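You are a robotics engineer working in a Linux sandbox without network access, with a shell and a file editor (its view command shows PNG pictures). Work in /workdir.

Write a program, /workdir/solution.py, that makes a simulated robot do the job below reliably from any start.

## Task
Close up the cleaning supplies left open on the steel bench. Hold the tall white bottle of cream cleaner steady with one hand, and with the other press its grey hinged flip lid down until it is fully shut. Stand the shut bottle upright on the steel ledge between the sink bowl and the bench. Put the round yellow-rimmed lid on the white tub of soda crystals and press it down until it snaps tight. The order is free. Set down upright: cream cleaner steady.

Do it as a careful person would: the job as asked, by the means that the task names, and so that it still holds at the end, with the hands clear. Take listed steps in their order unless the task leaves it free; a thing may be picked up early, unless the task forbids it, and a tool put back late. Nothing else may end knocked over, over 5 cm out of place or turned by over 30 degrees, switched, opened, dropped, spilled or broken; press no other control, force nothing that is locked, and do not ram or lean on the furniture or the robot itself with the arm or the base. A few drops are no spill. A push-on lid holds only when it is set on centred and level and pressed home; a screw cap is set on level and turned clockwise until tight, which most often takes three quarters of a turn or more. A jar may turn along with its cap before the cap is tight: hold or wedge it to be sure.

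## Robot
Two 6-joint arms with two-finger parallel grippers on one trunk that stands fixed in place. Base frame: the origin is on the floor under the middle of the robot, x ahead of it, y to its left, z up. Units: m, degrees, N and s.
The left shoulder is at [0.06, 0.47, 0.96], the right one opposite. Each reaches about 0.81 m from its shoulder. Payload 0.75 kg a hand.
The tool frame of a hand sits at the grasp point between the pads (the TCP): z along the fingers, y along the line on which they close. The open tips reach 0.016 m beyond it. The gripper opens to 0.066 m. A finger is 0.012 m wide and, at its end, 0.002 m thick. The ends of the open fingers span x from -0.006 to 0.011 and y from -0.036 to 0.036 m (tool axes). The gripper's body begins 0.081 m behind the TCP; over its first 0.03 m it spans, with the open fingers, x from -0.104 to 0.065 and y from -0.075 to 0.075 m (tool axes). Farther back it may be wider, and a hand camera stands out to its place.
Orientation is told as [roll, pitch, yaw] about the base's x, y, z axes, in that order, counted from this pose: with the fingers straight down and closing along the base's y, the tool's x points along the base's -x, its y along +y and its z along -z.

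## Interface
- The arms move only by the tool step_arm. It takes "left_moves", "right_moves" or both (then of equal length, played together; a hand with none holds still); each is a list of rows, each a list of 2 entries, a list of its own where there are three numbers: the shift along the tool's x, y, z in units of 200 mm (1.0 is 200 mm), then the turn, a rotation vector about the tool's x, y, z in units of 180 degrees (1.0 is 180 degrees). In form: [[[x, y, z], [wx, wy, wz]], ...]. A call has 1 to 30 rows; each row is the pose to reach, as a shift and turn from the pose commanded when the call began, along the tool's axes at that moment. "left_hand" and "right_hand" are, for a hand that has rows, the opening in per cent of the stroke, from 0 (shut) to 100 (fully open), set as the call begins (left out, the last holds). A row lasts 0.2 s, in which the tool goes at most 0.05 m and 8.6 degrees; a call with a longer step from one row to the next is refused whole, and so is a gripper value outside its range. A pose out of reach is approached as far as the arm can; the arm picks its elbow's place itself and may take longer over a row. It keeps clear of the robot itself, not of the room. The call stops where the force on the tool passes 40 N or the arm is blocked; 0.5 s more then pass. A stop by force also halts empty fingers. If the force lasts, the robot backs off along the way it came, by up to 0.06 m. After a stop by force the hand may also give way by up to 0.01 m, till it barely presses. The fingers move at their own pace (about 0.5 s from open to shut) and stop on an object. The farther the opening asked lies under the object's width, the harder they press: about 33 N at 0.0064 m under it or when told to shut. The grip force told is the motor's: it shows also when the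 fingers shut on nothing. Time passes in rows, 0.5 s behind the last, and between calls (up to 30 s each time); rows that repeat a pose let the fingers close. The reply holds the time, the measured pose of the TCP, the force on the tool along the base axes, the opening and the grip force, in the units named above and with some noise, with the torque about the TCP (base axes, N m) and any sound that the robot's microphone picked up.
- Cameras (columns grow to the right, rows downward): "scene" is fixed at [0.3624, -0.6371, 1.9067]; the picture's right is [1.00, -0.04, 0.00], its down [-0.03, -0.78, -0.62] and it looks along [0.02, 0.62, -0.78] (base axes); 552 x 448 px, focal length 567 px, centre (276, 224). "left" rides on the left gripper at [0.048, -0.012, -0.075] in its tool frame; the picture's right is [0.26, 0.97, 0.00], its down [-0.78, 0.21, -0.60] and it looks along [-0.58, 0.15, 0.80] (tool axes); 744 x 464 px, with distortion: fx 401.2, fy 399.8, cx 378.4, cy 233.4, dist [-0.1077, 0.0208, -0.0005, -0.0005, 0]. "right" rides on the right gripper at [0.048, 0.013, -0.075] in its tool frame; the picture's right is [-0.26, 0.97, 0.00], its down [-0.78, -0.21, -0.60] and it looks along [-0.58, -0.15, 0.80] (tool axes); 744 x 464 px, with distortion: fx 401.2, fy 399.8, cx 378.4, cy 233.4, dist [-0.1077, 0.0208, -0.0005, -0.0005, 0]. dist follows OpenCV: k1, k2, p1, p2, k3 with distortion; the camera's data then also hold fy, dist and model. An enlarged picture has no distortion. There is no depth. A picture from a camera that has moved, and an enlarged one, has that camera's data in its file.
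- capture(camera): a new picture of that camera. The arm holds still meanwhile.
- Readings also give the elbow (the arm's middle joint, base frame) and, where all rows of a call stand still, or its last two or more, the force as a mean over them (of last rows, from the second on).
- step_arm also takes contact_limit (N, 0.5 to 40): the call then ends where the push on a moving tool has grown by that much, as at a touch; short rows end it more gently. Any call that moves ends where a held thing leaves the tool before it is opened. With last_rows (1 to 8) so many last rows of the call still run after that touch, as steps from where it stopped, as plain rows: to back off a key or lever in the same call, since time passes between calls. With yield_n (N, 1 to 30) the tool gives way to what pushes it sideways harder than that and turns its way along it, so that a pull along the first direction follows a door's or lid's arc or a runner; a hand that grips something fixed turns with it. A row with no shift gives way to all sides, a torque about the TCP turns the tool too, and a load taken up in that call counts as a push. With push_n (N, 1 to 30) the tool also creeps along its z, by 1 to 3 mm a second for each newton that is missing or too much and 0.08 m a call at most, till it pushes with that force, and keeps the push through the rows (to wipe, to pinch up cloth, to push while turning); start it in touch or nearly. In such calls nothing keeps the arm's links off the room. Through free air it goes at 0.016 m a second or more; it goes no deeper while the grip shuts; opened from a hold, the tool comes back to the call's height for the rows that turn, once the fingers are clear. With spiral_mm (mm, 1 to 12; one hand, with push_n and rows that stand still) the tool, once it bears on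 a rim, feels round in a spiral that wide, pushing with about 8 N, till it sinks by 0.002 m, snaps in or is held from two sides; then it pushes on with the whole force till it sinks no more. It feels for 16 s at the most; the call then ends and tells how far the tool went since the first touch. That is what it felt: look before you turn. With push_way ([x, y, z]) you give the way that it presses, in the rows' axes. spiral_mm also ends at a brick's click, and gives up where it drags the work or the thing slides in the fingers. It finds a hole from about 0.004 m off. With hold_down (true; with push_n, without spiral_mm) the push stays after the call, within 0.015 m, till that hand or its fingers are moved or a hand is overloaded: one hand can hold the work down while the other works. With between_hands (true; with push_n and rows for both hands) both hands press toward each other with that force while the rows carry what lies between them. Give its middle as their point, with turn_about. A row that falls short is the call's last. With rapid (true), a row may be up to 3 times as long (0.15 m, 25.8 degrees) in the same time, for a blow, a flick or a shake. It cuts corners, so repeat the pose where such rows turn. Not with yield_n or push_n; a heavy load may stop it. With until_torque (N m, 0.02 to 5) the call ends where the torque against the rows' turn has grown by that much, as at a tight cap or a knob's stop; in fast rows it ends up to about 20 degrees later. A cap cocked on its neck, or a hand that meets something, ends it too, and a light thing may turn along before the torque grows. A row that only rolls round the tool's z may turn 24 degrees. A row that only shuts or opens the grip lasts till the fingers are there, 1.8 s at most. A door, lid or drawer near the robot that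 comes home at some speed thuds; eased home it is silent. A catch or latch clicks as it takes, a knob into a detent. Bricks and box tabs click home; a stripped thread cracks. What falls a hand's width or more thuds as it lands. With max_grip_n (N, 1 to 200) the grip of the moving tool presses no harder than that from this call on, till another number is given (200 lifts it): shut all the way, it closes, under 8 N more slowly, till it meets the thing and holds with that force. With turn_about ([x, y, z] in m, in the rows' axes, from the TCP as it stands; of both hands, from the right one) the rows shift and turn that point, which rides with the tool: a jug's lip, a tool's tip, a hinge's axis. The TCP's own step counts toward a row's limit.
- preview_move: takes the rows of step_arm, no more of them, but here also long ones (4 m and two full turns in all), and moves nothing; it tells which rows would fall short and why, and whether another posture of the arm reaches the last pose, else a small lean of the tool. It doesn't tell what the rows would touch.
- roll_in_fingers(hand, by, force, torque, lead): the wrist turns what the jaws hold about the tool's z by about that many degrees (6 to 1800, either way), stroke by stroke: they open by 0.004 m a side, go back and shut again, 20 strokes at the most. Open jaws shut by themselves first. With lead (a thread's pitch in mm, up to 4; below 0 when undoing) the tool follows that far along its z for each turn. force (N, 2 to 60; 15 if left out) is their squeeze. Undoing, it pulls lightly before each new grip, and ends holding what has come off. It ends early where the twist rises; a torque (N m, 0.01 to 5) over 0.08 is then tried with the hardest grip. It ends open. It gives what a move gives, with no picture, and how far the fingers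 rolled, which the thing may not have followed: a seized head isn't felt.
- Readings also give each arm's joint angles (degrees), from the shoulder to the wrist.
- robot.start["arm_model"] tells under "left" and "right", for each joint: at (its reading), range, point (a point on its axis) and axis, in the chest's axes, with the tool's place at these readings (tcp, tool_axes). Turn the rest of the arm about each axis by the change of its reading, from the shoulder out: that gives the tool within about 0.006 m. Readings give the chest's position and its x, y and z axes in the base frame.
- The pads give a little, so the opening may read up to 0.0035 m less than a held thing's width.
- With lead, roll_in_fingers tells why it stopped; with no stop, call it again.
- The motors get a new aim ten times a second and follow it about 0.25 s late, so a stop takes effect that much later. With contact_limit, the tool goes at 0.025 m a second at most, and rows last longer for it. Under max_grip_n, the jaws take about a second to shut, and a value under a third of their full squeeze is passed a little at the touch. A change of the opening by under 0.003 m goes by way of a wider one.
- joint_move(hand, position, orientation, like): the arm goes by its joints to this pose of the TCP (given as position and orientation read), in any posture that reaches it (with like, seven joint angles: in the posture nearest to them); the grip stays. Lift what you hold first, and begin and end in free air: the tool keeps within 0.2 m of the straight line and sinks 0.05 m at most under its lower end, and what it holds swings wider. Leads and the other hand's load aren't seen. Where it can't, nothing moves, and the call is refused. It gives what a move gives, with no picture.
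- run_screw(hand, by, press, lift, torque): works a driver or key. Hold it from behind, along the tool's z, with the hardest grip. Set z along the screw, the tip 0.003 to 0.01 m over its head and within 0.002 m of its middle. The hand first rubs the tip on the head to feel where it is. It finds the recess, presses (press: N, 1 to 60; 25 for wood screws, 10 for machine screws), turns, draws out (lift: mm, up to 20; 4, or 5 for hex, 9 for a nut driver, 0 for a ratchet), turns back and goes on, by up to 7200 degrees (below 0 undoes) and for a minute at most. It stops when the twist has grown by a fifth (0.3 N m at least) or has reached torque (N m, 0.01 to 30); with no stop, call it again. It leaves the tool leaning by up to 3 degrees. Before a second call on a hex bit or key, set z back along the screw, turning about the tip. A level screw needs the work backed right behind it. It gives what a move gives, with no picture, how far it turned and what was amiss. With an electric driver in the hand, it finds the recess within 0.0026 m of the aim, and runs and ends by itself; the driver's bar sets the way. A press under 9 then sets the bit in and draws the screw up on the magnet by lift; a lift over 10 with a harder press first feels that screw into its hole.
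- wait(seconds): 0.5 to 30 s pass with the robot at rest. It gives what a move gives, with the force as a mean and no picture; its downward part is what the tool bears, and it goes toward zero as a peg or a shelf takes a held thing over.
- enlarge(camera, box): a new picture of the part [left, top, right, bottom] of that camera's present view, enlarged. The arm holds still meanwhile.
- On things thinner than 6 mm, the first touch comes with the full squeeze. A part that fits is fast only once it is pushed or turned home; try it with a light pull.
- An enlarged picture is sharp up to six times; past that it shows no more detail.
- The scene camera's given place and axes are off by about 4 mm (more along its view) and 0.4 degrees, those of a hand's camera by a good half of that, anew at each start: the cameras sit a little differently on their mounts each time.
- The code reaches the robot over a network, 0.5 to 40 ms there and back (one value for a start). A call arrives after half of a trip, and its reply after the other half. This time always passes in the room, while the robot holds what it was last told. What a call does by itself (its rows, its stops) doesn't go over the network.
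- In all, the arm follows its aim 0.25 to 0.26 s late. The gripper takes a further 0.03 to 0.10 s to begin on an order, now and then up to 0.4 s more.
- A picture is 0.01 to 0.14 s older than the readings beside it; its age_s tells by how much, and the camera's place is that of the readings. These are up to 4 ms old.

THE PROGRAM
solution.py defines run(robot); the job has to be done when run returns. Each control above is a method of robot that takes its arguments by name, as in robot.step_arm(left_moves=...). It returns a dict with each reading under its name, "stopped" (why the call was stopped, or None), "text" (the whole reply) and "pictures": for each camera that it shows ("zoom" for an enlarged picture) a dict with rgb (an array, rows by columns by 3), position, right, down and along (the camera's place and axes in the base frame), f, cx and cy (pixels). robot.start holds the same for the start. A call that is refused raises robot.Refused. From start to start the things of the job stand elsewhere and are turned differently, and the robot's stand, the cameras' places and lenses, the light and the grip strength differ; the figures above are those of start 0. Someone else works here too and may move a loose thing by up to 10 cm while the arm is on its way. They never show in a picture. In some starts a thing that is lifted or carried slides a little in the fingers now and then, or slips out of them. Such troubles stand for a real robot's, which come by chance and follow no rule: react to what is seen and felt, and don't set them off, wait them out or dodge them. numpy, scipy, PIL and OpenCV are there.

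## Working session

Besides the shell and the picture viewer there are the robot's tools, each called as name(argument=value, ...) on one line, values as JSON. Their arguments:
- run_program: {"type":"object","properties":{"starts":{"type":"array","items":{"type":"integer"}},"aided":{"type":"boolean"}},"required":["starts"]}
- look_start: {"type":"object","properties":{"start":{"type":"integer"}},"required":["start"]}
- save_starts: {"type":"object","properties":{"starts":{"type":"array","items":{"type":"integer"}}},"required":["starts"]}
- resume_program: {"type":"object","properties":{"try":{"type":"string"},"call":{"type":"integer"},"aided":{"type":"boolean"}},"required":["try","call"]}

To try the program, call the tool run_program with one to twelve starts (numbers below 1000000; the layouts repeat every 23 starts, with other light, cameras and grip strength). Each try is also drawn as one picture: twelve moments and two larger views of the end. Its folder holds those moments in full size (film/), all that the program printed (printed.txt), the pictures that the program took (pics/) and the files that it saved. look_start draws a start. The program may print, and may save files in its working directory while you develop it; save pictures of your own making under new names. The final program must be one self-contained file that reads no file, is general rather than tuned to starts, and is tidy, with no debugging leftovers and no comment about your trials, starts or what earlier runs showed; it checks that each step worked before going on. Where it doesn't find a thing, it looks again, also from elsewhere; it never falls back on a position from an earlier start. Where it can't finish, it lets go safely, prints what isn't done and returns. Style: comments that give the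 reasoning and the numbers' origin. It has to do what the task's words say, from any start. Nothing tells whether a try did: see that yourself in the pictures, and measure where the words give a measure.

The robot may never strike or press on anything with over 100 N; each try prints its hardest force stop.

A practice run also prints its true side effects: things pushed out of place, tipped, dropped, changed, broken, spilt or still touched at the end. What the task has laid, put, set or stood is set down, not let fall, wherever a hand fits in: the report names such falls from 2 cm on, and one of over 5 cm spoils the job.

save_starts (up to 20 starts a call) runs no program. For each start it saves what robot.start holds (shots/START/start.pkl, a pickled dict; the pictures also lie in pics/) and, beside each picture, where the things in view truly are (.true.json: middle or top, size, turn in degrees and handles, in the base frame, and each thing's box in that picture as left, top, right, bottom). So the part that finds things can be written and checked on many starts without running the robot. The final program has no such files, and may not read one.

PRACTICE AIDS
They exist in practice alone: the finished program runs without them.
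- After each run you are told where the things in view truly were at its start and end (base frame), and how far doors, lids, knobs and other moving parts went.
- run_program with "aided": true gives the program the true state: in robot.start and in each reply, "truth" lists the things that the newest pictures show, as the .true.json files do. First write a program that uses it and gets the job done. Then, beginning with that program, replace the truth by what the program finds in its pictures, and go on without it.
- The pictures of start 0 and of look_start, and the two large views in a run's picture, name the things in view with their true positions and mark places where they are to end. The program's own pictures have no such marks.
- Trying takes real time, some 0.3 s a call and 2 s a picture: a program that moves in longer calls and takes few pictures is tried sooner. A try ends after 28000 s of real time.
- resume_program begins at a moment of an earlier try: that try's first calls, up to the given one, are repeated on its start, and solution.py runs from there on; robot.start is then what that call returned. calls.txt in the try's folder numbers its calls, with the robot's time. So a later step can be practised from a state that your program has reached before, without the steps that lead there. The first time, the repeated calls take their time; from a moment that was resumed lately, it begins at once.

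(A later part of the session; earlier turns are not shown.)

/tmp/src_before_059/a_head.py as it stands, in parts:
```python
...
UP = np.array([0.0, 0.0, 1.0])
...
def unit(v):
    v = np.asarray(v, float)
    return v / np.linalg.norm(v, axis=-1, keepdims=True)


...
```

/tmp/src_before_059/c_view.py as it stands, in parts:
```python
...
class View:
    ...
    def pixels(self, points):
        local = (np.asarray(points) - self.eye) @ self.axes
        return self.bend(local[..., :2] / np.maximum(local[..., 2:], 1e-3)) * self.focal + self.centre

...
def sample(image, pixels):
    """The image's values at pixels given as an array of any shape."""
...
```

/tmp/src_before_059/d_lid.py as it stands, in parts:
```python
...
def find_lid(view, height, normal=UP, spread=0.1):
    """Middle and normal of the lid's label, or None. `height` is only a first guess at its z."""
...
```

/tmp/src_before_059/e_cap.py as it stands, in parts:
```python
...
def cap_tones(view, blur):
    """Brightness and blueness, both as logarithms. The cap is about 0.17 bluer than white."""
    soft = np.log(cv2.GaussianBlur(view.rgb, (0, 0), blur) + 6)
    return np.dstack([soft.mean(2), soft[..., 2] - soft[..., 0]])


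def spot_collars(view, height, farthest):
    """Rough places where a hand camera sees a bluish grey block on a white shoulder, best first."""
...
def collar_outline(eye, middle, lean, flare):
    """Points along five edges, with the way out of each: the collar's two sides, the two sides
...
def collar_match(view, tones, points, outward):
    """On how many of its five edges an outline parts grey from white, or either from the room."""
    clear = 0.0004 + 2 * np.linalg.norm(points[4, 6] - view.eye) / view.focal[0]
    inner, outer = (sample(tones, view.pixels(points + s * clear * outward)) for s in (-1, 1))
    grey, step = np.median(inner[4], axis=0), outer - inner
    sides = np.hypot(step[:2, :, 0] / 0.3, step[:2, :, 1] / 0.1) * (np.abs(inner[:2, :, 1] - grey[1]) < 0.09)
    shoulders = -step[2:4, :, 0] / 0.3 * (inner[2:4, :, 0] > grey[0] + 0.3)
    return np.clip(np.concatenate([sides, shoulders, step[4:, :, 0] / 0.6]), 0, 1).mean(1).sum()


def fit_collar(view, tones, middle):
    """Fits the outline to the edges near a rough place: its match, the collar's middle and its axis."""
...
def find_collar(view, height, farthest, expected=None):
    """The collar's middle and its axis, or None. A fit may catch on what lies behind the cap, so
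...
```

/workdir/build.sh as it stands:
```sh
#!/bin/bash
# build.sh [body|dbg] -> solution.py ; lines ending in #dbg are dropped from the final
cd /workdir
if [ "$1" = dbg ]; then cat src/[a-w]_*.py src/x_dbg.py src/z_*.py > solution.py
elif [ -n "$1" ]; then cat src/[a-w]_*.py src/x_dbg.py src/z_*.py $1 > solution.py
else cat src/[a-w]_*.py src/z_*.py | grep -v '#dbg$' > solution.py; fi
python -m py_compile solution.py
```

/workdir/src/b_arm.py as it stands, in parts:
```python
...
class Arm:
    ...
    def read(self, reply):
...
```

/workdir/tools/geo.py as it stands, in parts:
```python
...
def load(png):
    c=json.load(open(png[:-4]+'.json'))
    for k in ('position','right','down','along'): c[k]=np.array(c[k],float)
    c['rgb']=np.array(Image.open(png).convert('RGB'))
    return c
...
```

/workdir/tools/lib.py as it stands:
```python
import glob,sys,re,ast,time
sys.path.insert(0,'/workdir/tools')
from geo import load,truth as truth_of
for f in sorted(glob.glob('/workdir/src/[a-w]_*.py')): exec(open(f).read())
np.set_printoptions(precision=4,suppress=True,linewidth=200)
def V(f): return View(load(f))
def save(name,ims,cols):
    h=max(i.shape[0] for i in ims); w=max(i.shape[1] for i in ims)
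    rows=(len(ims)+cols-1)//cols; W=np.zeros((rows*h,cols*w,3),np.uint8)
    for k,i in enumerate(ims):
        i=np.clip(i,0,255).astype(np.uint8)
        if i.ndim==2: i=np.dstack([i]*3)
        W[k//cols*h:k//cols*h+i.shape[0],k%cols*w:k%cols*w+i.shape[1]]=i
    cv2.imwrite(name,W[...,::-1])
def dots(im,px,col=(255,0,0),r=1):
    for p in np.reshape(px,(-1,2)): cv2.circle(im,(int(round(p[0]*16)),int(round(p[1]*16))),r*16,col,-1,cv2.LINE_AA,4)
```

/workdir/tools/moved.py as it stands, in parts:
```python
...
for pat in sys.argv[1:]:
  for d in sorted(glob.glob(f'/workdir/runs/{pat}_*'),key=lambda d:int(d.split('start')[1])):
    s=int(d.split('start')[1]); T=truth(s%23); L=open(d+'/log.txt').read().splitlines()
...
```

run_program(starts=[2001,2002,2003,2004,2005,2006,2007,2008,2009,2010,2011,2012])

```text
start 2001: the program ran to its end; ended at 186 s after 121 calls; force stops 0; side effects: none; picture: runs/062_start2001/film.png
truly, at the start (base frame, m): cream cleaner bottle middle [0.472, -0.05, 1.036], turned -175.0 degrees; cream cleaner flip lid middle [0.48, -0.059, 1.193], turned to 50.0 degrees (shut 0.0, open 165.0); sink ledge top [0.69, 0.245, 0.88], turned -90.0 degrees; soda crystals tub middle [0.53, -0.15, 0.942], turned -90.0 degrees; lid middle [0.47, -0.28, 0.893], turned -90.0 degrees; teaspoon middle [0.63, -0.585, 0.895], turned -88.0 degrees
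truly, at the end (base frame, m): cream cleaner bottle middle [0.682, 0.257, 1.028], turned -142.0 degrees; cream cleaner flip lid middle [0.682, 0.257, 1.177], turned to -0.0 degrees (shut 0.0, open 165.0); sink ledge top [0.69, 0.245, 0.88], turned -90.0 degrees; soda crystals tub middle [0.536, -0.147, 0.942], turned -90.0 degrees; folding stool middle [0.099, 0.662, 0.518], turned -90.0 degrees
truly, parts that move: cream cleaner flip lid turns from 0 (shut) to 165 (open) degrees: 50 at the start, -0 to 50 on the way, -0 at the end; dish soap dispenser push pad slides from 0 (shut) to 12 (open) mm: -0 at the start, -0 to -0 on the way, -0 at the end; spray trigger turns from 0 (shut) to 20 (open) degrees: -0 at the start, -0 to -0 on the way, -0 at the end; tap lever turns from 0 (shut) to 38 (open) degrees: 0 at the start, 0 to 0 on the way, 0 at the end; tap spout turns from -55 (shut) to 55 (open) degrees: 0 at the start, 0 to 0 on the way, 0 at the end; glasswasher start button slides from 0 (shut) to 2 (open) mm: -0 at the start, -0 to -0 on the way, -0 at the end; glasswasher power button slides from 0 (shut) to 2 (open) mm: -0 at the start, -0 to -0 on the way, -0 at the end
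All done.

start 2002: the program ran to its end; ended at 175 s after 117 calls; force stops 0; side effects: none; picture: runs/062_start2002/film.png
truly, at the start (base frame, m): cream cleaner bottle middle [0.36, 0.032, 1.036], turned 147.0 degrees; cream cleaner flip lid middle [0.361, 0.02, 1.193], turned to 50.0 degrees (shut 0.0, open 165.0); sink ledge top [0.59, 0.245, 0.88], turned -90.0 degrees; soda crystals tub middle [0.389, -0.103, 0.942], turned 105.0 degrees; lid middle [0.37, -0.28, 0.893], turned -90.0 degrees; dish brush middle [0.578, -0.48, 0.908], turned 86.0 degrees; teaspoon middle [0.53, -0.585, 0.895], turned -88.0 degrees
truly, at the end (base frame, m): cream cleaner bottle middle [0.596, 0.241, 1.028], turned -179.0 degrees; cream cleaner flip lid middle [0.596, 0.241, 1.177], turned to -0.0 degrees (shut 0.0, open 165.0); soda crystals tub middle [0.391, -0.102, 0.942], turned 105.0 degrees; teaspoon middle [0.53, -0.585, 0.895], turned -88.0 degrees; cereal bowl middle [0.585, -0.73, 0.922], turned -90.0 degrees; folding stool middle [-0.001, 0.662, 0.518], turned -90.0 degrees
truly, parts that move: cream cleaner flip lid turns from 0 (shut) to 165 (open) degrees: 50 at the start, -0 to 50 on the way, -0 at the end; dish soap dispenser push pad slides from 0 (shut) to 12 (open) mm: -0 at the start, -0 to -0 on the way, -0 at the end; spray trigger turns from 0 (shut) to 20 (open) degrees: -0 at the start, -0 to -0 on the way, -0 at the end; tap lever turns from 0 (shut) to 38 (open) degrees: 0 at the start, 0 to 0 on the way, 0 at the end; tap spout turns from -55 (shut) to 55 (open) degrees: 0 at the start, 0 to 0 on the way, 0 at the end
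All done.

start 2003: the program ran to its end; ended at 179 s after 115 calls; force stops 0; side effects: none; picture: runs/062_start2003/film.png
truly, at the start (base frame, m): cream cleaner bottle middle [0.441, 0.019, 1.036], turned -128.0 degrees; cream cleaner flip lid middle [0.453, 0.019, 1.193], turned to 50.0 degrees (shut 0.0, open 165.0); sink ledge top [0.64, 0.245, 0.88], turned -90.0 degrees; soda crystals tub middle [0.349, -0.135, 0.942], turned 0.0 degrees; lid middle [0.42, -0.28, 0.893], turned -90.0 degrees; teaspoon middle [0.58, -0.585, 0.895], turned -88.0 degrees; dish brush middle [0.628, -0.48, 0.908], turned 86.0 degrees
truly, at the end (base frame, m): cream cleaner bottle middle [0.644, 0.223, 1.028], turned -93.0 degrees; cream cleaner flip lid middle [0.644, 0.223, 1.177], turned to -0.0 degrees (shut 0.0, open 165.0); soda crystals tub middle [0.35, -0.135, 0.942], turned 0.0 degrees; folding stool middle [0.049, 0.662, 0.518], turned -90.0 degrees
truly, parts that move: cream cleaner flip lid turns from 0 (shut) to 165 (open) degrees: 50 at the start, -0 to 50 on the way, -0 at the end; dish soap dispenser push pad slides from 0 (shut) to 12 (open) mm: -0 at the start, -0 to -0 on the way, -0 at the end; spray trigger turns from 0 (shut) to 20 (open) degrees: -0 at the start, -0 to -0 on the way, -0 at the end; tap lever turns from 0 (shut) to 38 (open) degrees: 0 at the start, 0 to 0 on the way, 0 at the end; tap spout turns from -55 (shut) to 55 (open) degrees: 0 at the start, 0 to 0 on the way, 0 at the end; glasswasher start button slides from 0 (shut) to 2 (open) mm: -0 at the start, -0 to -0 on the way, -0 at the end; glasswasher program dial turns from 0 (shut) to 240 (open) degrees: 0 at the start, 0 to 0 on the way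, 0 at the end
All done.

start 2004: the program ran to its end; ended at 218 s after 139 calls; force stops 0; side effects: none; picture: runs/062_start2004/film.png
truly, at the start (base frame, m): cream cleaner bottle middle [0.416, 0.089, 1.036], turned -179.0 degrees; cream cleaner flip lid middle [0.424, 0.079, 1.193], turned to 50.0 degrees (shut 0.0, open 165.0); sink ledge top [0.59, 0.295, 0.88], turned -90.0 degrees; soda crystals tub middle [0.37, -0.062, 0.942], turned -161.0 degrees; teaspoon middle [0.53, -0.535, 0.895], turned -88.0 degrees; lid middle [0.37, -0.23, 0.893], turned -90.0 degrees; dish brush middle [0.578, -0.43, 0.908], turned 86.0 degrees; cereal bowl middle [0.585, -0.68, 0.922], turned -90.0 degrees
truly, at the end (base frame, m): cream cleaner bottle middle [0.593, 0.285, 1.028], turned -146.0 degrees; cream cleaner flip lid middle [0.592, 0.285, 1.177], turned to -0.0 degrees (shut 0.0, open 165.0); sink ledge top [0.59, 0.295, 0.88], turned -90.0 degrees; soda crystals tub middle [0.372, -0.061, 0.942], turned -161.0 degrees; teaspoon middle [0.53, -0.535, 0.895], turned -88.0 degrees; cereal bowl middle [0.585, -0.68, 0.922], turned -90.0 degrees
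truly, parts that move: cream cleaner flip lid turns from 0 (shut) to 165 (open) degrees: 50 at the start, -0 to 50 on the way, -0 at the end; dish soap dispenser push pad slides from 0 (shut) to 12 (open) mm: -0 at the start, -0 to -0 on the way, -0 at the end; spray trigger turns from 0 (shut) to 20 (open) degrees: -0 at the start, -0 to -0 on the way, -0 at the end; tap spout turns from -55 (shut) to 55 (open) degrees: 0 at the start, 0 to 0 on the way, 0 at the end
All done.

start 2005: the program ran to its end; ended at 178 s after 115 calls; force stops 0; side effects: none; picture: runs/062_start2005/film.png
truly, at the start (base frame, m): cream cleaner bottle middle [0.4, 0.021, 1.036], turned -22.0 degrees; cream cleaner flip lid middle [0.397, 0.033, 1.193], turned to 50.0 degrees (shut 0.0, open 165.0); soda crystals tub middle [0.359, -0.134, 0.942], turned -109.0 degrees; lid middle [0.37, -0.28, 0.893], turned -90.0 degrees; teaspoon middle [0.53, -0.585, 0.895], turned -88.0 degrees; dish brush middle [0.578, -0.48, 0.908], turned 86.0 degrees
truly, at the end (base frame, m): cream cleaner bottle middle [0.584, 0.248, 1.028], turned 2.0 degrees; cream cleaner flip lid middle [0.584, 0.247, 1.177], turned to -0.0 degrees (shut 0.0, open 165.0); sink ledge top [0.59, 0.245, 0.88], turned -90.0 degrees; soda crystals tub middle [0.36, -0.133, 0.942], turned -109.0 degrees; teaspoon middle [0.53, -0.585, 0.895], turned -88.0 degrees; cereal bowl middle [0.585, -0.73, 0.922], turned -90.0 degrees; folding stool middle [-0.001, 0.662, 0.518], turned -90.0 degrees
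truly, parts that move: cream cleaner flip lid turns from 0 (shut) to 165 (open) degrees: 50 at the start, -0 to 50 on the way, -0 at the end; dish soap dispenser push pad slides from 0 (shut) to 12 (open) mm: -0 at the start, -0 to -0 on the way, -0 at the end; spray trigger turns from 0 (shut) to 20 (open) degrees: -0 at the start, -0 to -0 on the way, -0 at the end; tap lever turns from 0 (shut) to 38 (open) degrees: 0 at the start, 0 to 0 on the way, 0 at the end; tap spout turns from -55 (shut) to 55 (open) degrees: 0 at the start, 0 to 0 on the way, 0 at the end; glasswasher program dial turns from 0 (shut) to 240 (open) degrees: 0 at the start, 0 to 0 on the way, 0 at the end
All done.

start 2006: the program ran to its end; ended at 263 s after 151 calls; force stops 0; side effects: none; picture: runs/062_start2006/film.png
truly, at the start (base frame, m): cream cleaner bottle middle [0.396, 0.068, 1.036], turned -71.0 degrees; cream cleaner flip lid middle [0.403, 0.078, 1.193], turned to 50.0 degrees (shut 0.0, open 165.0); sink ledge top [0.69, 0.295, 0.88], turned -90.0 degrees; soda crystals tub middle [0.413, -0.092, 0.942], turned -5.0 degrees; lid middle [0.47, -0.23, 0.893], turned -90.0 degrees; teaspoon middle [0.63, -0.535, 0.895], turned -88.0 degrees
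truly, at the end (base frame, m): cream cleaner bottle middle [0.685, 0.273, 1.028], turned -37.0 degrees; cream cleaner flip lid middle [0.685, 0.273, 1.177], turned to -0.0 degrees (shut 0.0, open 165.0); soda crystals tub middle [0.416, -0.091, 0.942], turned -5.0 degrees
truly, parts that move: cream cleaner flip lid turns from 0 (shut) to 165 (open) degrees: 50 at the start, -0 to 50 on the way, -0 at the end; dish soap dispenser push pad slides from 0 (shut) to 12 (open) mm: -0 at the start, -0 to -0 on the way, -0 at the end; spray trigger turns from 0 (shut) to 20 (open) degrees: -0 at the start, -0 to -0 on the way, -0 at the end; tap spout turns from -55 (shut) to 55 (open) degrees: 0 at the start, 0 to 0 on the way, 0 at the end; tap lever turns from 0 (shut) to 38 (open) degrees: 0 at the start, 0 to 0 on the way, 0 at the end; glasswasher start button slides from 0 (shut) to 2 (open) mm: -0 at the start, -0 to -0 on the way, -0 at the end; top drawer slides from 0 (shut) to 420 (open) mm: 0 at the start, 0 to 0 on the way, 0 at the end; glasswasher program dial turns from 0 (shut) to 240 (open) degrees: 0 at the start, 0 to 0 on the way, 0 at the end
close_bottle: the bottle does not stand upright on the ledge
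close_bottle: the left arm cannot reach [0.83  0.292 1.174]
All done.

start 2007: the program ran to its end; ended at 192 s after 114 calls; force stops 0; side effects: none; picture: runs/062_start2007/film.png
truly, at the start (base frame, m): cream cleaner bottle middle [0.417, -0.013, 1.036], turned 132.0 degrees; cream cleaner flip lid middle [0.415, -0.025, 1.193], turned to 50.0 degrees (shut 0.0, open 165.0); sink ledge top [0.64, 0.195, 0.88], turned -90.0 degrees; soda crystals tub middle [0.395, -0.143, 0.942], turned -94.0 degrees; lid middle [0.42, -0.33, 0.893], turned -90.0 degrees; dish brush middle [0.628, -0.53, 0.908], turned 86.0 degrees; teaspoon middle [0.58, -0.635, 0.895], turned -88.0 degrees
truly, at the end (base frame, m): cream cleaner bottle middle [0.631, 0.175, 1.028], turned 160.0 degrees; cream cleaner flip lid middle [0.631, 0.176, 1.177], turned to -0.0 degrees (shut 0.0, open 165.0); sink ledge top [0.64, 0.195, 0.88], turned -90.0 degrees; soda crystals tub middle [0.396, -0.142, 0.942], turned -94.0 degrees; teaspoon middle [0.58, -0.635, 0.895], turned -88.0 degrees
truly, parts that move: cream cleaner flip lid turns from 0 (shut) to 165 (open) degrees: 50 at the start, -0 to 50 on the way, -0 at the end; dish soap dispenser push pad slides from 0 (shut) to 12 (open) mm: -0 at the start, -0 to -0 on the way, -0 at the end; spray trigger turns from 0 (shut) to 20 (open) degrees: -0 at the start, -0 to -0 on the way, -0 at the end; tap spout turns from -55 (shut) to 55 (open) degrees: 0 at the start, 0 to 0 on the way, 0 at the end; glasswasher program dial turns from 0 (shut) to 240 (open) degrees: 0 at the start, 0 to 0 on the way, 0 at the end; top drawer slides from 0 (shut) to 420 (open) mm: 0 at the start, 0 to 0 on the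 way, 0 at the end
All done.

start 2008: the program ran to its end; ended at 228 s after 163 calls; force stops 0; side effects: none; picture: runs/062_start2008/film.png
truly, at the start (base frame, m): cream cleaner bottle middle [0.485, 0.039, 1.036], turned 76.0 degrees; cream cleaner flip lid middle [0.474, 0.034, 1.193], turned to 50.0 degrees (shut 0.0, open 165.0); sink ledge top [0.69, 0.195, 0.88], turned -90.0 degrees; soda crystals tub middle [0.512, -0.161, 0.942], turned -109.0 degrees; lid middle [0.47, -0.33, 0.893], turned -90.0 degrees
truly, at the end (base frame, m): cream cleaner bottle middle [0.673, 0.178, 1.028], turned 87.0 degrees; cream cleaner flip lid middle [0.674, 0.178, 1.177], turned to -0.0 degrees (shut 0.0, open 165.0); soda crystals tub middle [0.517, -0.16, 0.942], turned -107.0 degrees; folding stool middle [0.099, 0.612, 0.518], turned -90.0 degrees
truly, parts that move: cream cleaner flip lid turns from 0 (shut) to 165 (open) degrees: 50 at the start, -0 to 50 on the way, -0 at the end; dish soap dispenser push pad slides from 0 (shut) to 12 (open) mm: -0 at the start, -0 to -0 on the way, -0 at the end; spray trigger turns from 0 (shut) to 20 (open) degrees: -0 at the start, -0 to -0 on the way, -0 at the end; tap lever turns from 0 (shut) to 38 (open) degrees: 0 at the start, 0 to 0 on the way, 0 at the end; tap spout turns from -55 (shut) to 55 (open) degrees: 0 at the start, 0 to 0 on the way, 0 at the end; glasswasher start button slides from 0 (shut) to 2 (open) mm: -0 at the start, -0 to -0 on the way, -0 at the end; glasswasher program dial turns from 0 (shut) to 240 (open) degrees: 0 at the start, 0 to 0 on the way, 0 at the end
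close_bottle: the bottle slipped out of the fingers
All done.

start 2009: the program ran to its end; ended at 206 s after 142 calls; force stops 0; side effects: none; picture: runs/062_start2009/film.png
truly, at the start (base frame, m): cream cleaner bottle middle [0.526, 0.044, 1.036], turned -58.0 degrees; cream cleaner flip lid middle [0.53, 0.056, 1.193], turned to 50.0 degrees (shut 0.0, open 165.0); sink ledge top [0.69, 0.245, 0.88], turned -90.0 degrees; soda crystals tub middle [0.464, -0.12, 0.942], turned 132.0 degrees; lid middle [0.47, -0.28, 0.893], turned -90.0 degrees; teaspoon middle [0.63, -0.585, 0.895], turned -88.0 degrees
truly, at the end (base frame, m): cream cleaner bottle middle [0.678, 0.226, 1.028], turned -34.0 degrees; cream cleaner flip lid middle [0.678, 0.225, 1.177], turned to -0.0 degrees (shut 0.0, open 165.0); soda crystals tub middle [0.466, -0.119, 0.942], turned 132.0 degrees
truly, parts that move: cream cleaner flip lid turns from 0 (shut) to 165 (open) degrees: 50 at the start, -0 to 50 on the way, -0 at the end; dish soap dispenser push pad slides from 0 (shut) to 12 (open) mm: -0 at the start, -0 to -0 on the way, -0 at the end; tap spout turns from -55 (shut) to 55 (open) degrees: 0 at the start, 0 to 0 on the way, 0 at the end; spray trigger turns from 0 (shut) to 20 (open) degrees: -0 at the start, -0 to -0 on the way, -0 at the end; glasswasher start button slides from 0 (shut) to 2 (open) mm: -0 at the start, -0 to -0 on the way, -0 at the end; top drawer slides from 0 (shut) to 420 (open) mm: 0 at the start, 0 to 0 on the way, 0 at the end; glasswasher program dial turns from 0 (shut) to 240 (open) degrees: 0 at the start, 0 to 0 on the way, 0 at the end
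All done.

start 2010: the program ran to its end; ended at 196 s after 137 calls; force stops 0; side effects: none; picture: runs/062_start2010/film.png
truly, at the start (base frame, m): cream cleaner bottle middle [0.401, 0.096, 1.036], turned 52.0 degrees; cream cleaner flip lid middle [0.389, 0.096, 1.193], turned to 50.0 degrees (shut 0.0, open 165.0); sink ledge top [0.64, 0.245, 0.88], turned -90.0 degrees; soda crystals tub middle [0.411, -0.128, 0.942], turned 105.0 degrees; lid middle [0.42, -0.28, 0.893], turned -90.0 degrees; teaspoon middle [0.58, -0.585, 0.895], turned -88.0 degrees; dish brush middle [0.628, -0.48, 0.908], turned 86.0 degrees
truly, at the end (base frame, m): cream cleaner bottle middle [0.649, 0.231, 1.028], turned 84.0 degrees; cream cleaner flip lid middle [0.65, 0.231, 1.177], turned to -0.0 degrees (shut 0.0, open 165.0); soda crystals tub middle [0.413, -0.127, 0.942], turned 105.0 degrees; folding stool middle [0.049, 0.662, 0.518], turned -90.0 degrees
truly, parts that move: cream cleaner flip lid turns from 0 (shut) to 165 (open) degrees: 50 at the start, -0 to 50 on the way, -0 at the end; dish soap dispenser push pad slides from 0 (shut) to 12 (open) mm: -0 at the start, -0 to -0 on the way, -0 at the end; spray trigger turns from 0 (shut) to 20 (open) degrees: -0 at the start, -0 to -0 on the way, -0 at the end; tap lever turns from 0 (shut) to 38 (open) degrees: 0 at the start, 0 to 0 on the way, 0 at the end; tap spout turns from -55 (shut) to 55 (open) degrees: 0 at the start, 0 to 0 on the way, 0 at the end; glasswasher start button slides from 0 (shut) to 2 (open) mm: -0 at the start, -0 to -0 on the way, -0 at the end; glasswasher program dial turns from 0 (shut) to 240 (open) degrees: 0 at the start, 0 to 0 on the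 way, 0 at the end
All done.

start 2011: the program ran to its end; ended at 205 s after 142 calls; force stops 0; side effects: none; picture: runs/062_start2011/film.png
truly, at the start (base frame, m): cream cleaner bottle middle [0.488, 0.036, 1.036], turned -82.0 degrees; cream cleaner flip lid middle [0.497, 0.045, 1.193], turned to 50.0 degrees (shut 0.0, open 165.0); sink ledge top [0.64, 0.245, 0.88], turned -90.0 degrees; soda crystals tub middle [0.444, -0.114, 0.942], turned -66.0 degrees; lid middle [0.42, -0.28, 0.893], turned -90.0 degrees; teaspoon middle [0.58, -0.585, 0.895], turned -88.0 degrees; dish brush middle [0.628, -0.48, 0.908], turned 86.0 degrees
truly, at the end (base frame, m): cream cleaner bottle middle [0.653, 0.247, 1.028], turned -51.0 degrees; cream cleaner flip lid middle [0.653, 0.247, 1.177], turned to -0.0 degrees (shut 0.0, open 165.0); soda crystals tub middle [0.447, -0.113, 0.942], turned -66.0 degrees; teaspoon middle [0.58, -0.585, 0.895], turned -88.0 degrees
truly, parts that move: cream cleaner flip lid turns from 0 (shut) to 165 (open) degrees: 50 at the start, -0 to 50 on the way, -0 at the end; dish soap dispenser push pad slides from 0 (shut) to 12 (open) mm: -0 at the start, -0 to -0 on the way, -0 at the end; tap lever turns from 0 (shut) to 38 (open) degrees: 0 at the start, 0 to 0 on the way, 0 at the end; tap spout turns from -55 (shut) to 55 (open) degrees: 0 at the start, 0 to 0 on the way, 0 at the end; spray trigger turns from 0 (shut) to 20 (open) degrees: -0 at the start, -0 to -0 on the way, -0 at the end; top drawer slides from 0 (shut) to 420 (open) mm: 0 at the start, 0 to 0 on the way, 0 at the end; glasswasher start button slides from 0 (shut) to 2 (open) mm: -0 at the start, -0 to -0 on the way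, -0 at the end; glasswasher program dial turns from 0 (shut) to 240 (open) degrees: 0 at the start, 0 to 0 on the way, 0 at the end
All done.

start 2012: the program ran to its end; ended at 173 s after 118 calls; force stops 0; side effects: none; picture: runs/062_start2012/film.png
truly, at the start (base frame, m): cream cleaner bottle middle [0.401, 0.042, 1.036], turned -23.0 degrees; cream cleaner flip lid middle [0.398, 0.054, 1.193], turned to 50.0 degrees (shut 0.0, open 165.0); sink ledge top [0.69, 0.195, 0.88], turned -90.0 degrees; soda crystals tub middle [0.46, -0.155, 0.942], turned -79.0 degrees; lid middle [0.47, -0.33, 0.893], turned -90.0 degrees
truly, at the end (base frame, m): cream cleaner bottle middle [0.681, 0.194, 1.028], turned -1.0 degrees; cream cleaner flip lid middle [0.681, 0.194, 1.177], turned to -0.0 degrees (shut 0.0, open 165.0); soda crystals tub middle [0.462, -0.155, 0.942], turned -79.0 degrees
truly, parts that move: cream cleaner flip lid turns from 0 (shut) to 165 (open) degrees: 50 at the start, -0 to 50 on the way, -0 at the end; dish soap dispenser push pad slides from 0 (shut) to 12 (open) mm: -0 at the start, -0 to -0 on the way, -0 at the end; spray trigger turns from 0 (shut) to 20 (open) degrees: -0 at the start, -0 to -0 on the way, -0 at the end; tap lever turns from 0 (shut) to 38 (open) degrees: 0 at the start, 0 to 0 on the way, 0 at the end; tap spout turns from -55 (shut) to 55 (open) degrees: 0 at the start, 0 to 0 on the way, 0 at the end; glasswasher start button slides from 0 (shut) to 2 (open) mm: -0 at the start, -0 to -0 on the way, -0 at the end; glasswasher program dial turns from 0 (shut) to 240 (open) degrees: 0 at the start, 0 to 0 on the way, 0 at the end; top drawer slides from 0 (shut) to 420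 (open) mm: 0 at the start, 0 to 0 on the way, 0 at the end
All done.
```

```bash
cd /workdir; cat > tools/snapcheck.py <<'EOF'
"""Lid in the last two zooms of each run: how far it sank in the last press, its tilt; montage of the last zooms."""
exec(open('/workdir/tools/lib.py').read())
import os
def log(*a): pass
ims=[]
for pat in sys.argv[1:]:
  for d in sorted(glob.glob(f'/workdir/runs/{pat}_*')):
    files=sorted(glob.glob(d+'/pics/*_zoom.png'),key=lambda f:int(os.path.basename(f).split('_')[0]))
    L=[]
    for f in files[::-1]:
        v=V(f); l=find_lid(v,1.0,UP,0.2)
        if l is not None and (not L or int(os.path.basename(f).split('_')[0])<L[-1][2]-3): L.append((v,l,int(os.path.basename(f).split('_')[0])))
        if len(L)==2: break
    (v,a,_),(_,b,_)=L
    # the sink as seen across the line of sight, which is far finer than the depth
    r=unit(a[0]-v.eye); up=UP-r*r[2]; sank=(a[0]-b[0])@up/(up@up)
    print(os.path.basename(d),'tilt before/after',np.degrees(np.arccos([b[1][2],a[1][2]])).round(1),'dz mm',round(1000*(a[0]-b[0])[2],1),'across-sight',round(1000*sank,1),open(d+'/printed.txt').read().strip().splitlines()[-1])
    im=cv2.resize(v.rgb,(300,300),interpolation=cv2.INTER_AREA); cv2.putText(im,d.split('start')[1],(4,20),0,0.7,(255,255,0),2); ims.append(im)
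save('/workdir/view/snap.png',ims,4)
EOF
python tools/snapcheck.py 062; ls runs/062_start2006/pics/*left.png | xargs -n1 basename | tr '\n' ' '
```

```text
062_start2001 tilt before/after [0.3 0.2] dz mm -1.2 across-sight 3.8 All done.
062_start2002 tilt before/after [0.3 0.3] dz mm -0.9 across-sight -0.8 All done.
062_start2003 tilt before/after [0.6 0.6] dz mm -1.4 across-sight -1.1 All done.
062_start2004 tilt before/after [0.4 0.4] dz mm -1.3 across-sight -2.3 All done.
062_start2005 tilt before/after [0.3 0.3] dz mm -1.3 across-sight -0.5 All done.
062_start2006 tilt before/after [0.3 0.3] dz mm -1.3 across-sight -2.1 All done.
062_start2007 tilt before/after [0.3 0.3] dz mm -1.2 across-sight -1.2 All done.
062_start2008 tilt before/after [0.5 0.5] dz mm -1.3 across-sight 0.4 All done.
062_start2009 tilt before/after [0.4 0.4] dz mm -1.4 across-sight -1.5 All done.
062_start2010 tilt before/after [0.1 0.1] dz mm -1.0 across-sight -0.7 All done.
062_start2011 tilt before/after [0.1 0.2] dz mm -1.2 across-sight -1.7 All done.
062_start2012 tilt before/after [0.3 0.3] dz mm -1.1 across-sight -1.2 All done.
000_left.png 009_left.png 011_left.png 025_left.png 028_left.png 031_left.png 073_left.png 076_left.png 079_left.png 082_left.png 093_left.png 096_left.png 098_left.png 105_left.png 108_left.png 110_left.png 113_left.png 
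```

View /workdir/view/snap.png

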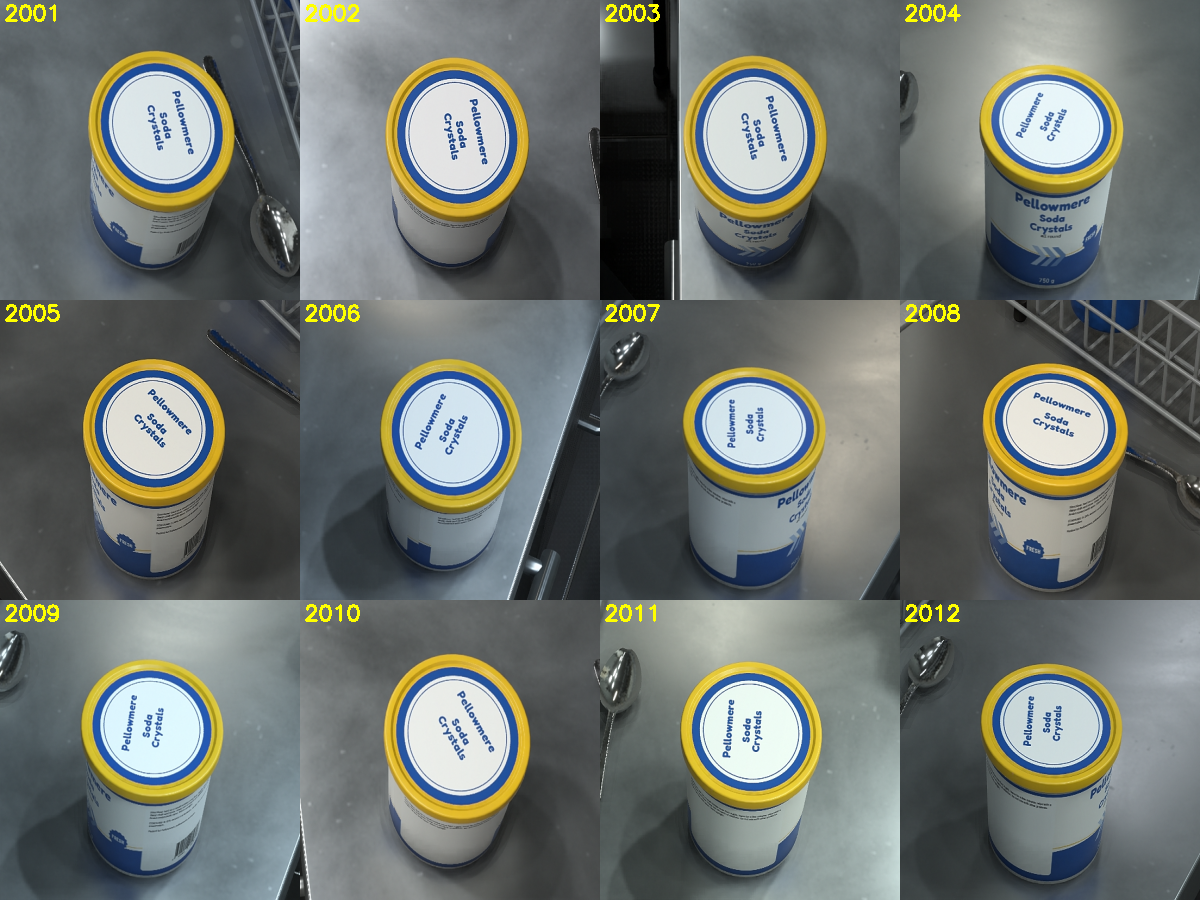

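```bash
cd /workdir && cat > /tmp/t2006.py <<'EOF'
exec(open('/workdir/tools/lib.py').read())
def log(*a): print('   ',*a)
ims=[]
for n in '073 076 079 082 093 096 098 105 108 110 113'.split():
    v=V(f'/workdir/runs/062_start2006/pics/{n}_left.png')
    print(n,'eye',v.eye)
    exp=np.array([0.69,0.285,1.155])
    f=find_collar(v,1.155,0.45,exp)
    print(n,f)
    im=v.rgb.copy()
    if f is not None: dots(im,v.pixels(collar_outline(v.eye,f[0],0,0.8)[0]))
    cv2.putText(im,n,(4,30),0,1,(255,255,0),2); ims.append(cv2.resize(im,(496,309),interpolation=cv2.INTER_AREA))
save('/workdir/view/m.png',ims,3)
EOF
python /tmp/t2006.py; sed -n 62,115p runs/062_start2006/calls.txt | tr '\n' ';'
```

```text
073 eye [0.543  0.3158 1.1495]
      spot 1.53 [0.6994 0.2482 1.1455]
      spot 1.2 [0.7258 0.2341 1.1417]
      spot 1.03 [0.756  0.2157 1.1393]
      spot 1.03 [0.885  0.1457 1.1248]
      match 4.0
073 [array([0.6798, 0.2562, 1.1471]), array([-0.0521, -0.1194,  0.9915])]
076 eye [0.5439 0.2954 1.1441]
      spot 1.32 [0.6827 0.254  1.1504]
      spot 1.27 [0.7075 0.2479 1.1495]
      spot 0.83 [0.7718 0.2361 1.1501]
      spot 0.77 [0.735  0.2352 1.1477]
      match 4.0
076 [array([0.6805, 0.2553, 1.1506]), array([-0.0392, -0.1335,  0.9903])]
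079 eye [0.5372 0.273  1.1445]
      spot 1.45 [0.6928 0.2528 1.1545]
      spot 1.18 [0.7204 0.2505 1.1541]
      spot 1.13 [0.9454 0.1984 1.1518]
      spot 1.09 [0.8331 0.2231 1.1546]
      match 4.0
079 [array([0.6813, 0.2553, 1.1546]), array([-0.0167, -0.1358,  0.9906])]
082 eye [0.5449 0.3036 1.1452]
      spot 1.46 [0.6932 0.2517 1.1489]
      spot 1.07 [0.7185 0.2403 1.1466]
      spot 0.89 [0.9264 0.1406 1.1344]
      spot 0.85 [0.8018 0.2003 1.1417]
      match 4.08
082 [array([0.68  , 0.2554, 1.1486]), array([-0.0454, -0.1274,  0.9908])]
093 eye [0.1687 0.3095 1.228 ]
      match 2.6
093 None
096 eye [0.4568 0.3327 1.1934]
      spot 1.45 [0.6972 0.2612 1.1451]
      spot 1.23 [0.7388 0.2482 1.134 ]
      spot 0.78 [0.8145 0.2211 1.1152]
      spot 0.77 [0.8752 0.1968 1.0985]
      match 3.48
096 [array([0.6819, 0.2659, 1.1496]), array([-0.034 , -0.1145,  0.9928])]
098 eye [0.5421 0.2945 1.152 ]
      spot 1.57 [0.6937 0.2534 1.1473]
      spot 1.17 [0.7202 0.2458 1.1449]
      spot 1.02 [0.9682 0.1526 1.1236]
      spot 0.99 [0.8279 0.2035 1.1377]
      match 3.99
098 [array([0.6815, 0.2575, 1.1504]), array([-0.0356, -0.1343,  0.9903])]
105 eye [0.1667 0.3123 1.2304]
      match 2.6
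105 None
108 eye [0.4586 0.3354 1.1932]
      spot 1.52 [0.6976 0.2595 1.1445]
      spot 1.47 [0.7396 0.2484 1.1327]
      spot 0.97 [0.8141 0.2172 1.1144]
      spot 0.85 [0.8754 0.1959 1.0967]
      match 3.56
108 [array([0.6819, 0.2659, 1.149 ]), array([-0.0353, -0.1136,  0.9929])]
110 eye [0.5426 0.2955 1.1517]
      spot 1.55 [0.6938 0.2526 1.1495]
      spot 1.21 [0.7207 0.2463 1.147 ]
      spot 0.92 [0.768  0.2277 1.1425]
      spot 0.86 [0.8518 0.1949 1.1346]
      match 4.02
110 [array([0.6816, 0.2572, 1.1505]), array([-0.0356, -0.1293,  0.991 ])]
113 eye [0.5461 0.3051 1.1541]
      spot 1.52 [0.694  0.2527 1.1442]
      spot 1.14 [0.7197 0.2432 1.1408]
      spot 0.97 [0.8238 0.1935 1.13  ]
      spot 0.97 [0.749  0.2287 1.1395]
      match 4.02
113 [array([0.7662, 0.2739, 1.1539]), array([-0.0196, -0.1386,  0.9901])]
62 108.3 s step_arm;63 108.3 s capture;64 115.3 s step_arm;65 115.3 s capture;66 120.8 s step_arm;67 122.0 s step_arm;68 122.9 s step_arm;69 127.7 s step_arm;70 128.6 s step_arm;71 129.7 s step_arm;72 131.4 s step_arm;73 133.8 s step_arm;74 133.8 s capture;75 137.4 s step_arm;76 137.4 s capture;77 142.7 s step_arm;78 142.7 s capture;79 147.2 s step_arm;80 148.1 s step_arm;81 149.2 s step_arm;82 151.0 s step_arm;83 153.4 s step_arm;84 153.4 s capture;85 156.7 s step_arm;86 156.7 s capture;87 161.8 s step_arm;88 161.8 s capture;89 166.1 s step_arm;90 166.2 s capture;91 171.0 s step_arm;92 175.0 s step_arm;93 175.7 s step_arm;94 175.7 s capture;95 175.9 s enlarge;96 179.2 s step_arm;97 179.2 s capture;98 182.1 s step_arm;99 182.1 s capture;100 184.1 s step_arm;101 186.1 s step_arm;102 189.8 s step_arm;103 190.5 s step_arm;104 191.5 s step_arm;105 193.6 s step_arm;106 193.6 s capture;107 198.5 s step_arm;108 200.3 s step_arm;109 200.3 s capture;110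 201.3 s step_arm;111 201.3 s capture;112 202.4 s step_arm;113 203.4 s step_arm;114 205.5 s step_arm;115 207.2 s step_arm;
```

View /workdir/view/m.png

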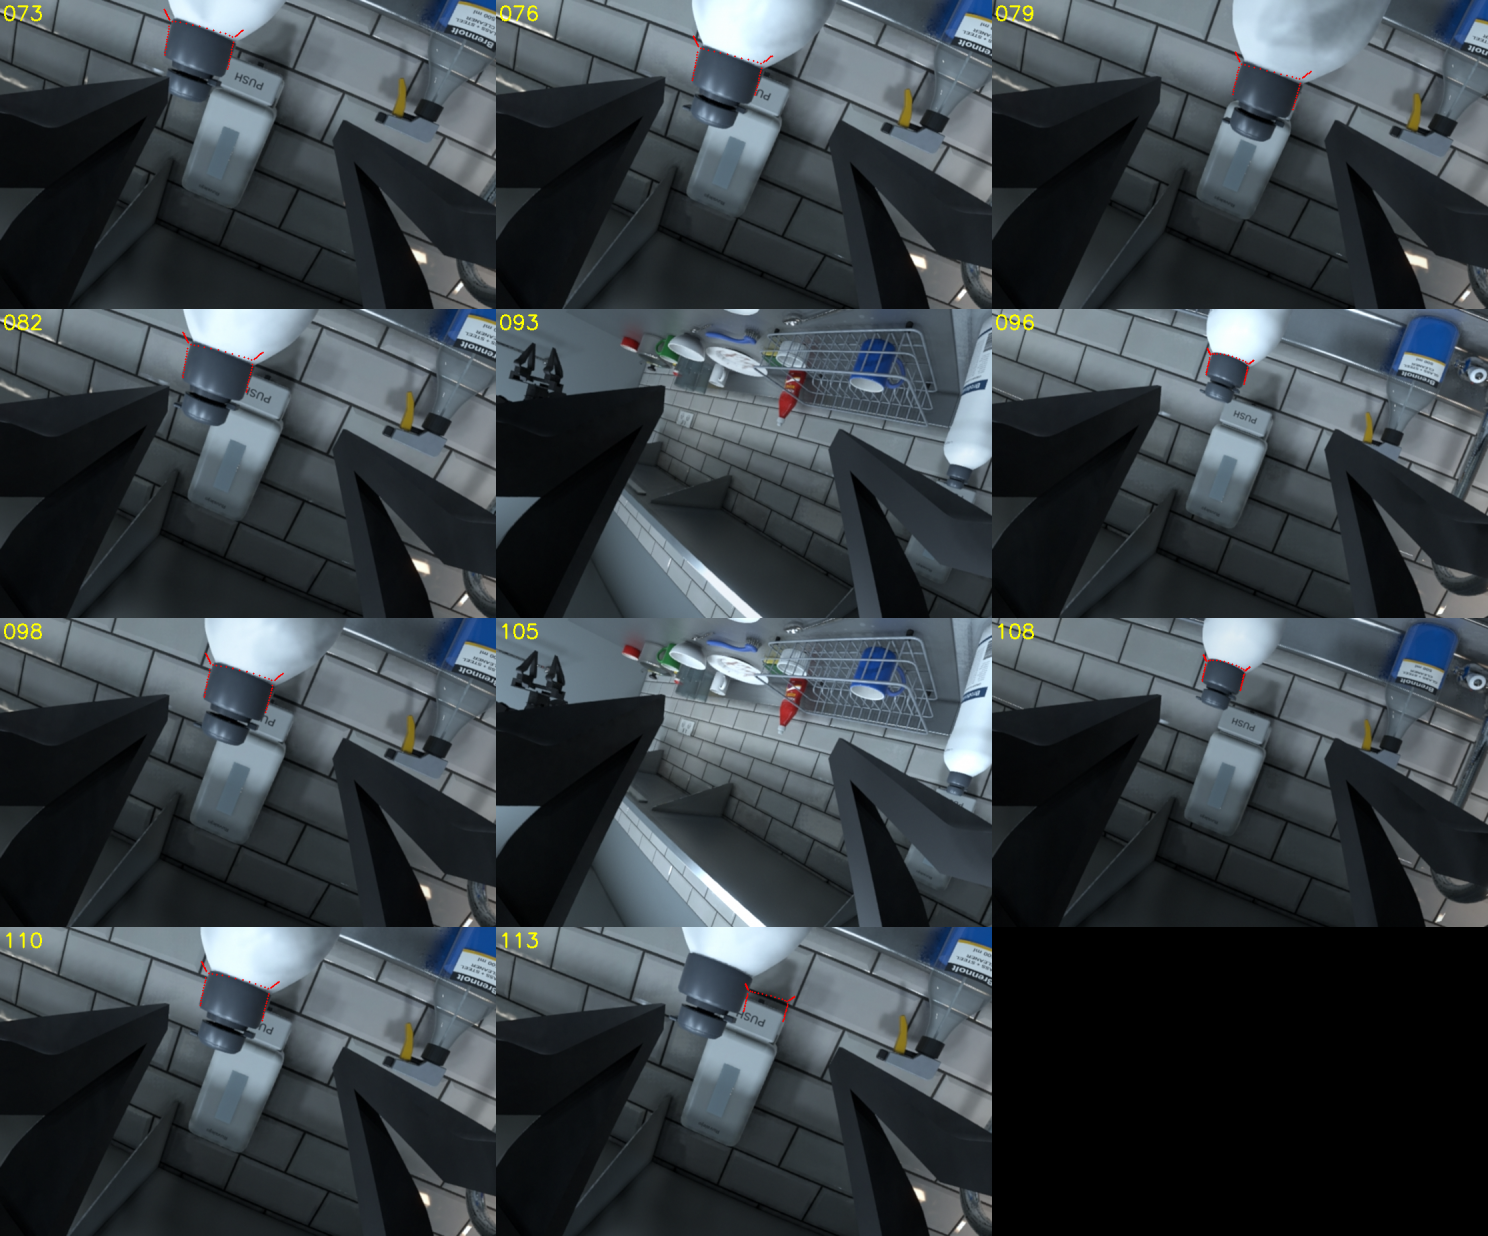

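```bash
cd /workdir && python - <<'EOF'
import json,glob
for f in glob.glob('shots/5/pics/*scene*.true.json'):
    T=json.load(open(f))
    for t in (T if isinstance(T,list) else T.get('things',T)):
        if 'ledge' in str(t) or 'bottle' in str(t): print(t)
EOF
cat > /tmp/t_contrast.py <<'EOF'
exec(open('/workdir/tools/lib.py').read())
import os,pickle
from multiprocessing import Pool
def log(*a): pass
def contrast(view,tones,middle):
    across=unit(np.cross(UP,middle-view.eye))
    xs=np.linspace(-0.011,0.011,7)[:,None]*across
    collar,shoulder=(np.median(sample(tones,view.pixels(middle+xs+z*UP))[:,0]) for z in (0,-0.018))
    return shoulder-collar
def work(d):
    out=[]
    files=sorted(glob.glob(d+'/pics/*_left.png')+glob.glob(d+'/pics/*_right.png'),key=lambda f:int(os.path.basename(f).split('_')[0]))
    for f in files[2:]:
        v=V(f)
        if v.eye[2]<1.1 or v.axes[2,2]<-0.5: continue
        tones=cap_tones(v,0.8); best=None
        for k,place in enumerate(spot_collars(v,1.163,0.6)):
            m,c,u=fit_collar(v,tones,place)
            if best is None or m>best[0]: best=(m,c)
            if m>3.8 or k>=1: break
        if best and best[0]>2.6: out.append((f,best[0],contrast(v,tones,best[1]),np.linalg.norm(best[1]-v.eye),best[1]))
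    return out
ds=sorted(glob.glob('/workdir/runs/062_*')+glob.glob('/workdir/runs/05[78]_*'))
with Pool(2) as p: R=sum(p.map(work,ds),[])
pickle.dump(R,open('/tmp/contrast.pkl','wb'))
c=np.array([r[2] for r in R]); print(len(R),np.percentile(c,[0,1,5,25,50,100]))
for r in sorted(R,key=lambda r:r[2])[:12]: print(r[0][14:],round(r[1],2),round(float(r[2]),2),round(r[3],2),r[4])
v=V('/workdir/runs/062_start2006/pics/113_left.png'); print('pad',contrast(v,cap_tones(v,.8),np.array([0.7662,0.2739,1.1539])))
EOF
time python /tmp/t_contrast.py
```

```text
{'name': 'cream cleaner bottle', 'centre': [0.396, 0.068, 1.036], 'size': [0.083, 0.057, 0.296], 'yaw': -71.0, 'tilt': 0, 'foot_top_z': [0.888, 1.184], 'box': [284, 201, 317, 297]}
{'name': 'sink ledge', 'top': [0.69, 0.295, 0.88], 'size': [0.14, 0.54], 'yaw': -90.0}
483 [0.756  0.8439 0.931  1.0712 1.1342 1.4295]
057_start118/pics/080_left.png 4.29 0.76 0.33 [0.3714 0.0639 1.1451]
057_start118/pics/038_left.png 4.49 0.76 0.25 [0.3729 0.0674 1.1496]
057_start118/pics/017_left.png 4.5 0.78 0.25 [0.417  0.0917 1.1519]
058_start1132/pics/009_left.png 4.47 0.81 0.34 [0.4026 0.0733 1.1568]
057_start118/pics/011_left.png 4.74 0.84 0.26 [0.4152 0.0888 1.1527]
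057_start118/pics/009_left.png 3.6 0.84 0.34 [0.4153 0.093  1.1466]
057_start118/pics/083_left.png 4.62 0.85 0.26 [0.3737 0.0656 1.1494]
058_start1132/pics/071_left.png 4.5 0.86 0.15 [0.6818 0.2608 1.1457]
057_start118/pics/090_left.png 4.35 0.86 0.14 [0.3758 0.0684 1.1536]
058_start1129/pics/014_right.png 4.63 0.87 0.26 [0.4445 0.017  1.1534]
057_start118/pics/052_left.png 3.89 0.87 0.14 [0.3759 0.0678 1.1532]
058_start1132/pics/014_right.png 4.71 0.87 0.24 [0.3935 0.0593 1.1703]
pad -0.48443127
real	9m22.152s
user	11m14.451s
sys	4m46.024s
```

```bash
cd /workdir && python - <<'EOF'
p='src/e_cap.py'
s=open(p).read()
old='''    clear = 0.0004 + 2 * np.linalg.norm(points[4, 6] - view.eye) / view.focal[0]
'''
new='''    # The shoulder is twice as bright as the collar or more. Lines on the wall have no such faces.
    over, under = (np.median(sample(tones, view.pixels(points[4] + z * UP))[:, 0]) for z in (0.008, -0.008))
    if under - over < np.log(1.4):
        return 0.0
    clear = 0.0004 + 2 * np.linalg.norm(points[4, 6] - view.eye) / view.focal[0]
'''
assert old in s
s=s.replace(old,new)
open(p,'w').write(s)
EOF
cat > /tmp/t_c2.py <<'EOF'
exec(open('/workdir/tools/lib.py').read())
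import pickle
def log(*a): pass
R=pickle.load(open('/tmp/contrast.pkl','rb')); out=[]
for f,m,c,d,mid in R:
    v=V(f); tones=cap_tones(v,.8); points,_=collar_outline(v.eye,mid,0,.8)
    over, under = (np.median(sample(tones, v.pixels(points[4] + z * UP))[:, 0]) for z in (0.008, -0.008))
    out.append((float(under-over),d,f[14:]))
out.sort(); print(out[:5], min(o[1] for o in out), sum(o[1]<.115 for o in out))
v=V('/workdir/runs/062_start2006/pics/113_left.png'); print(find_collar(v,1.155,.45,np.array([0.69,0.285,1.155])))
EOF
OMP_NUM_THREADS=1 python /tmp/t_c2.py; ./build.sh && python tools/unused.py; cp solution.py /tmp/final_v2.py
```

```text
[(0.842371940612793, np.float64(0.25292199934165865), '057_start118/pics/038_left.png'), (0.8482370376586914, np.float64(0.330959395429737), '057_start118/pics/080_left.png'), (0.8674335479736328, np.float64(0.2525425226799669), '057_start118/pics/017_left.png'), (0.8915753364562988, np.float64(0.34230438373604904), '058_start1132/pics/009_left.png'), (0.8980007171630859, np.float64(0.14405680108224495), '057_start118/pics/090_left.png')] 0.100792359979909 52
[array([0.6806, 0.2579, 1.1487]), array([-0.0425, -0.1212,  0.9917])]
long lines [] lines 1617
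```

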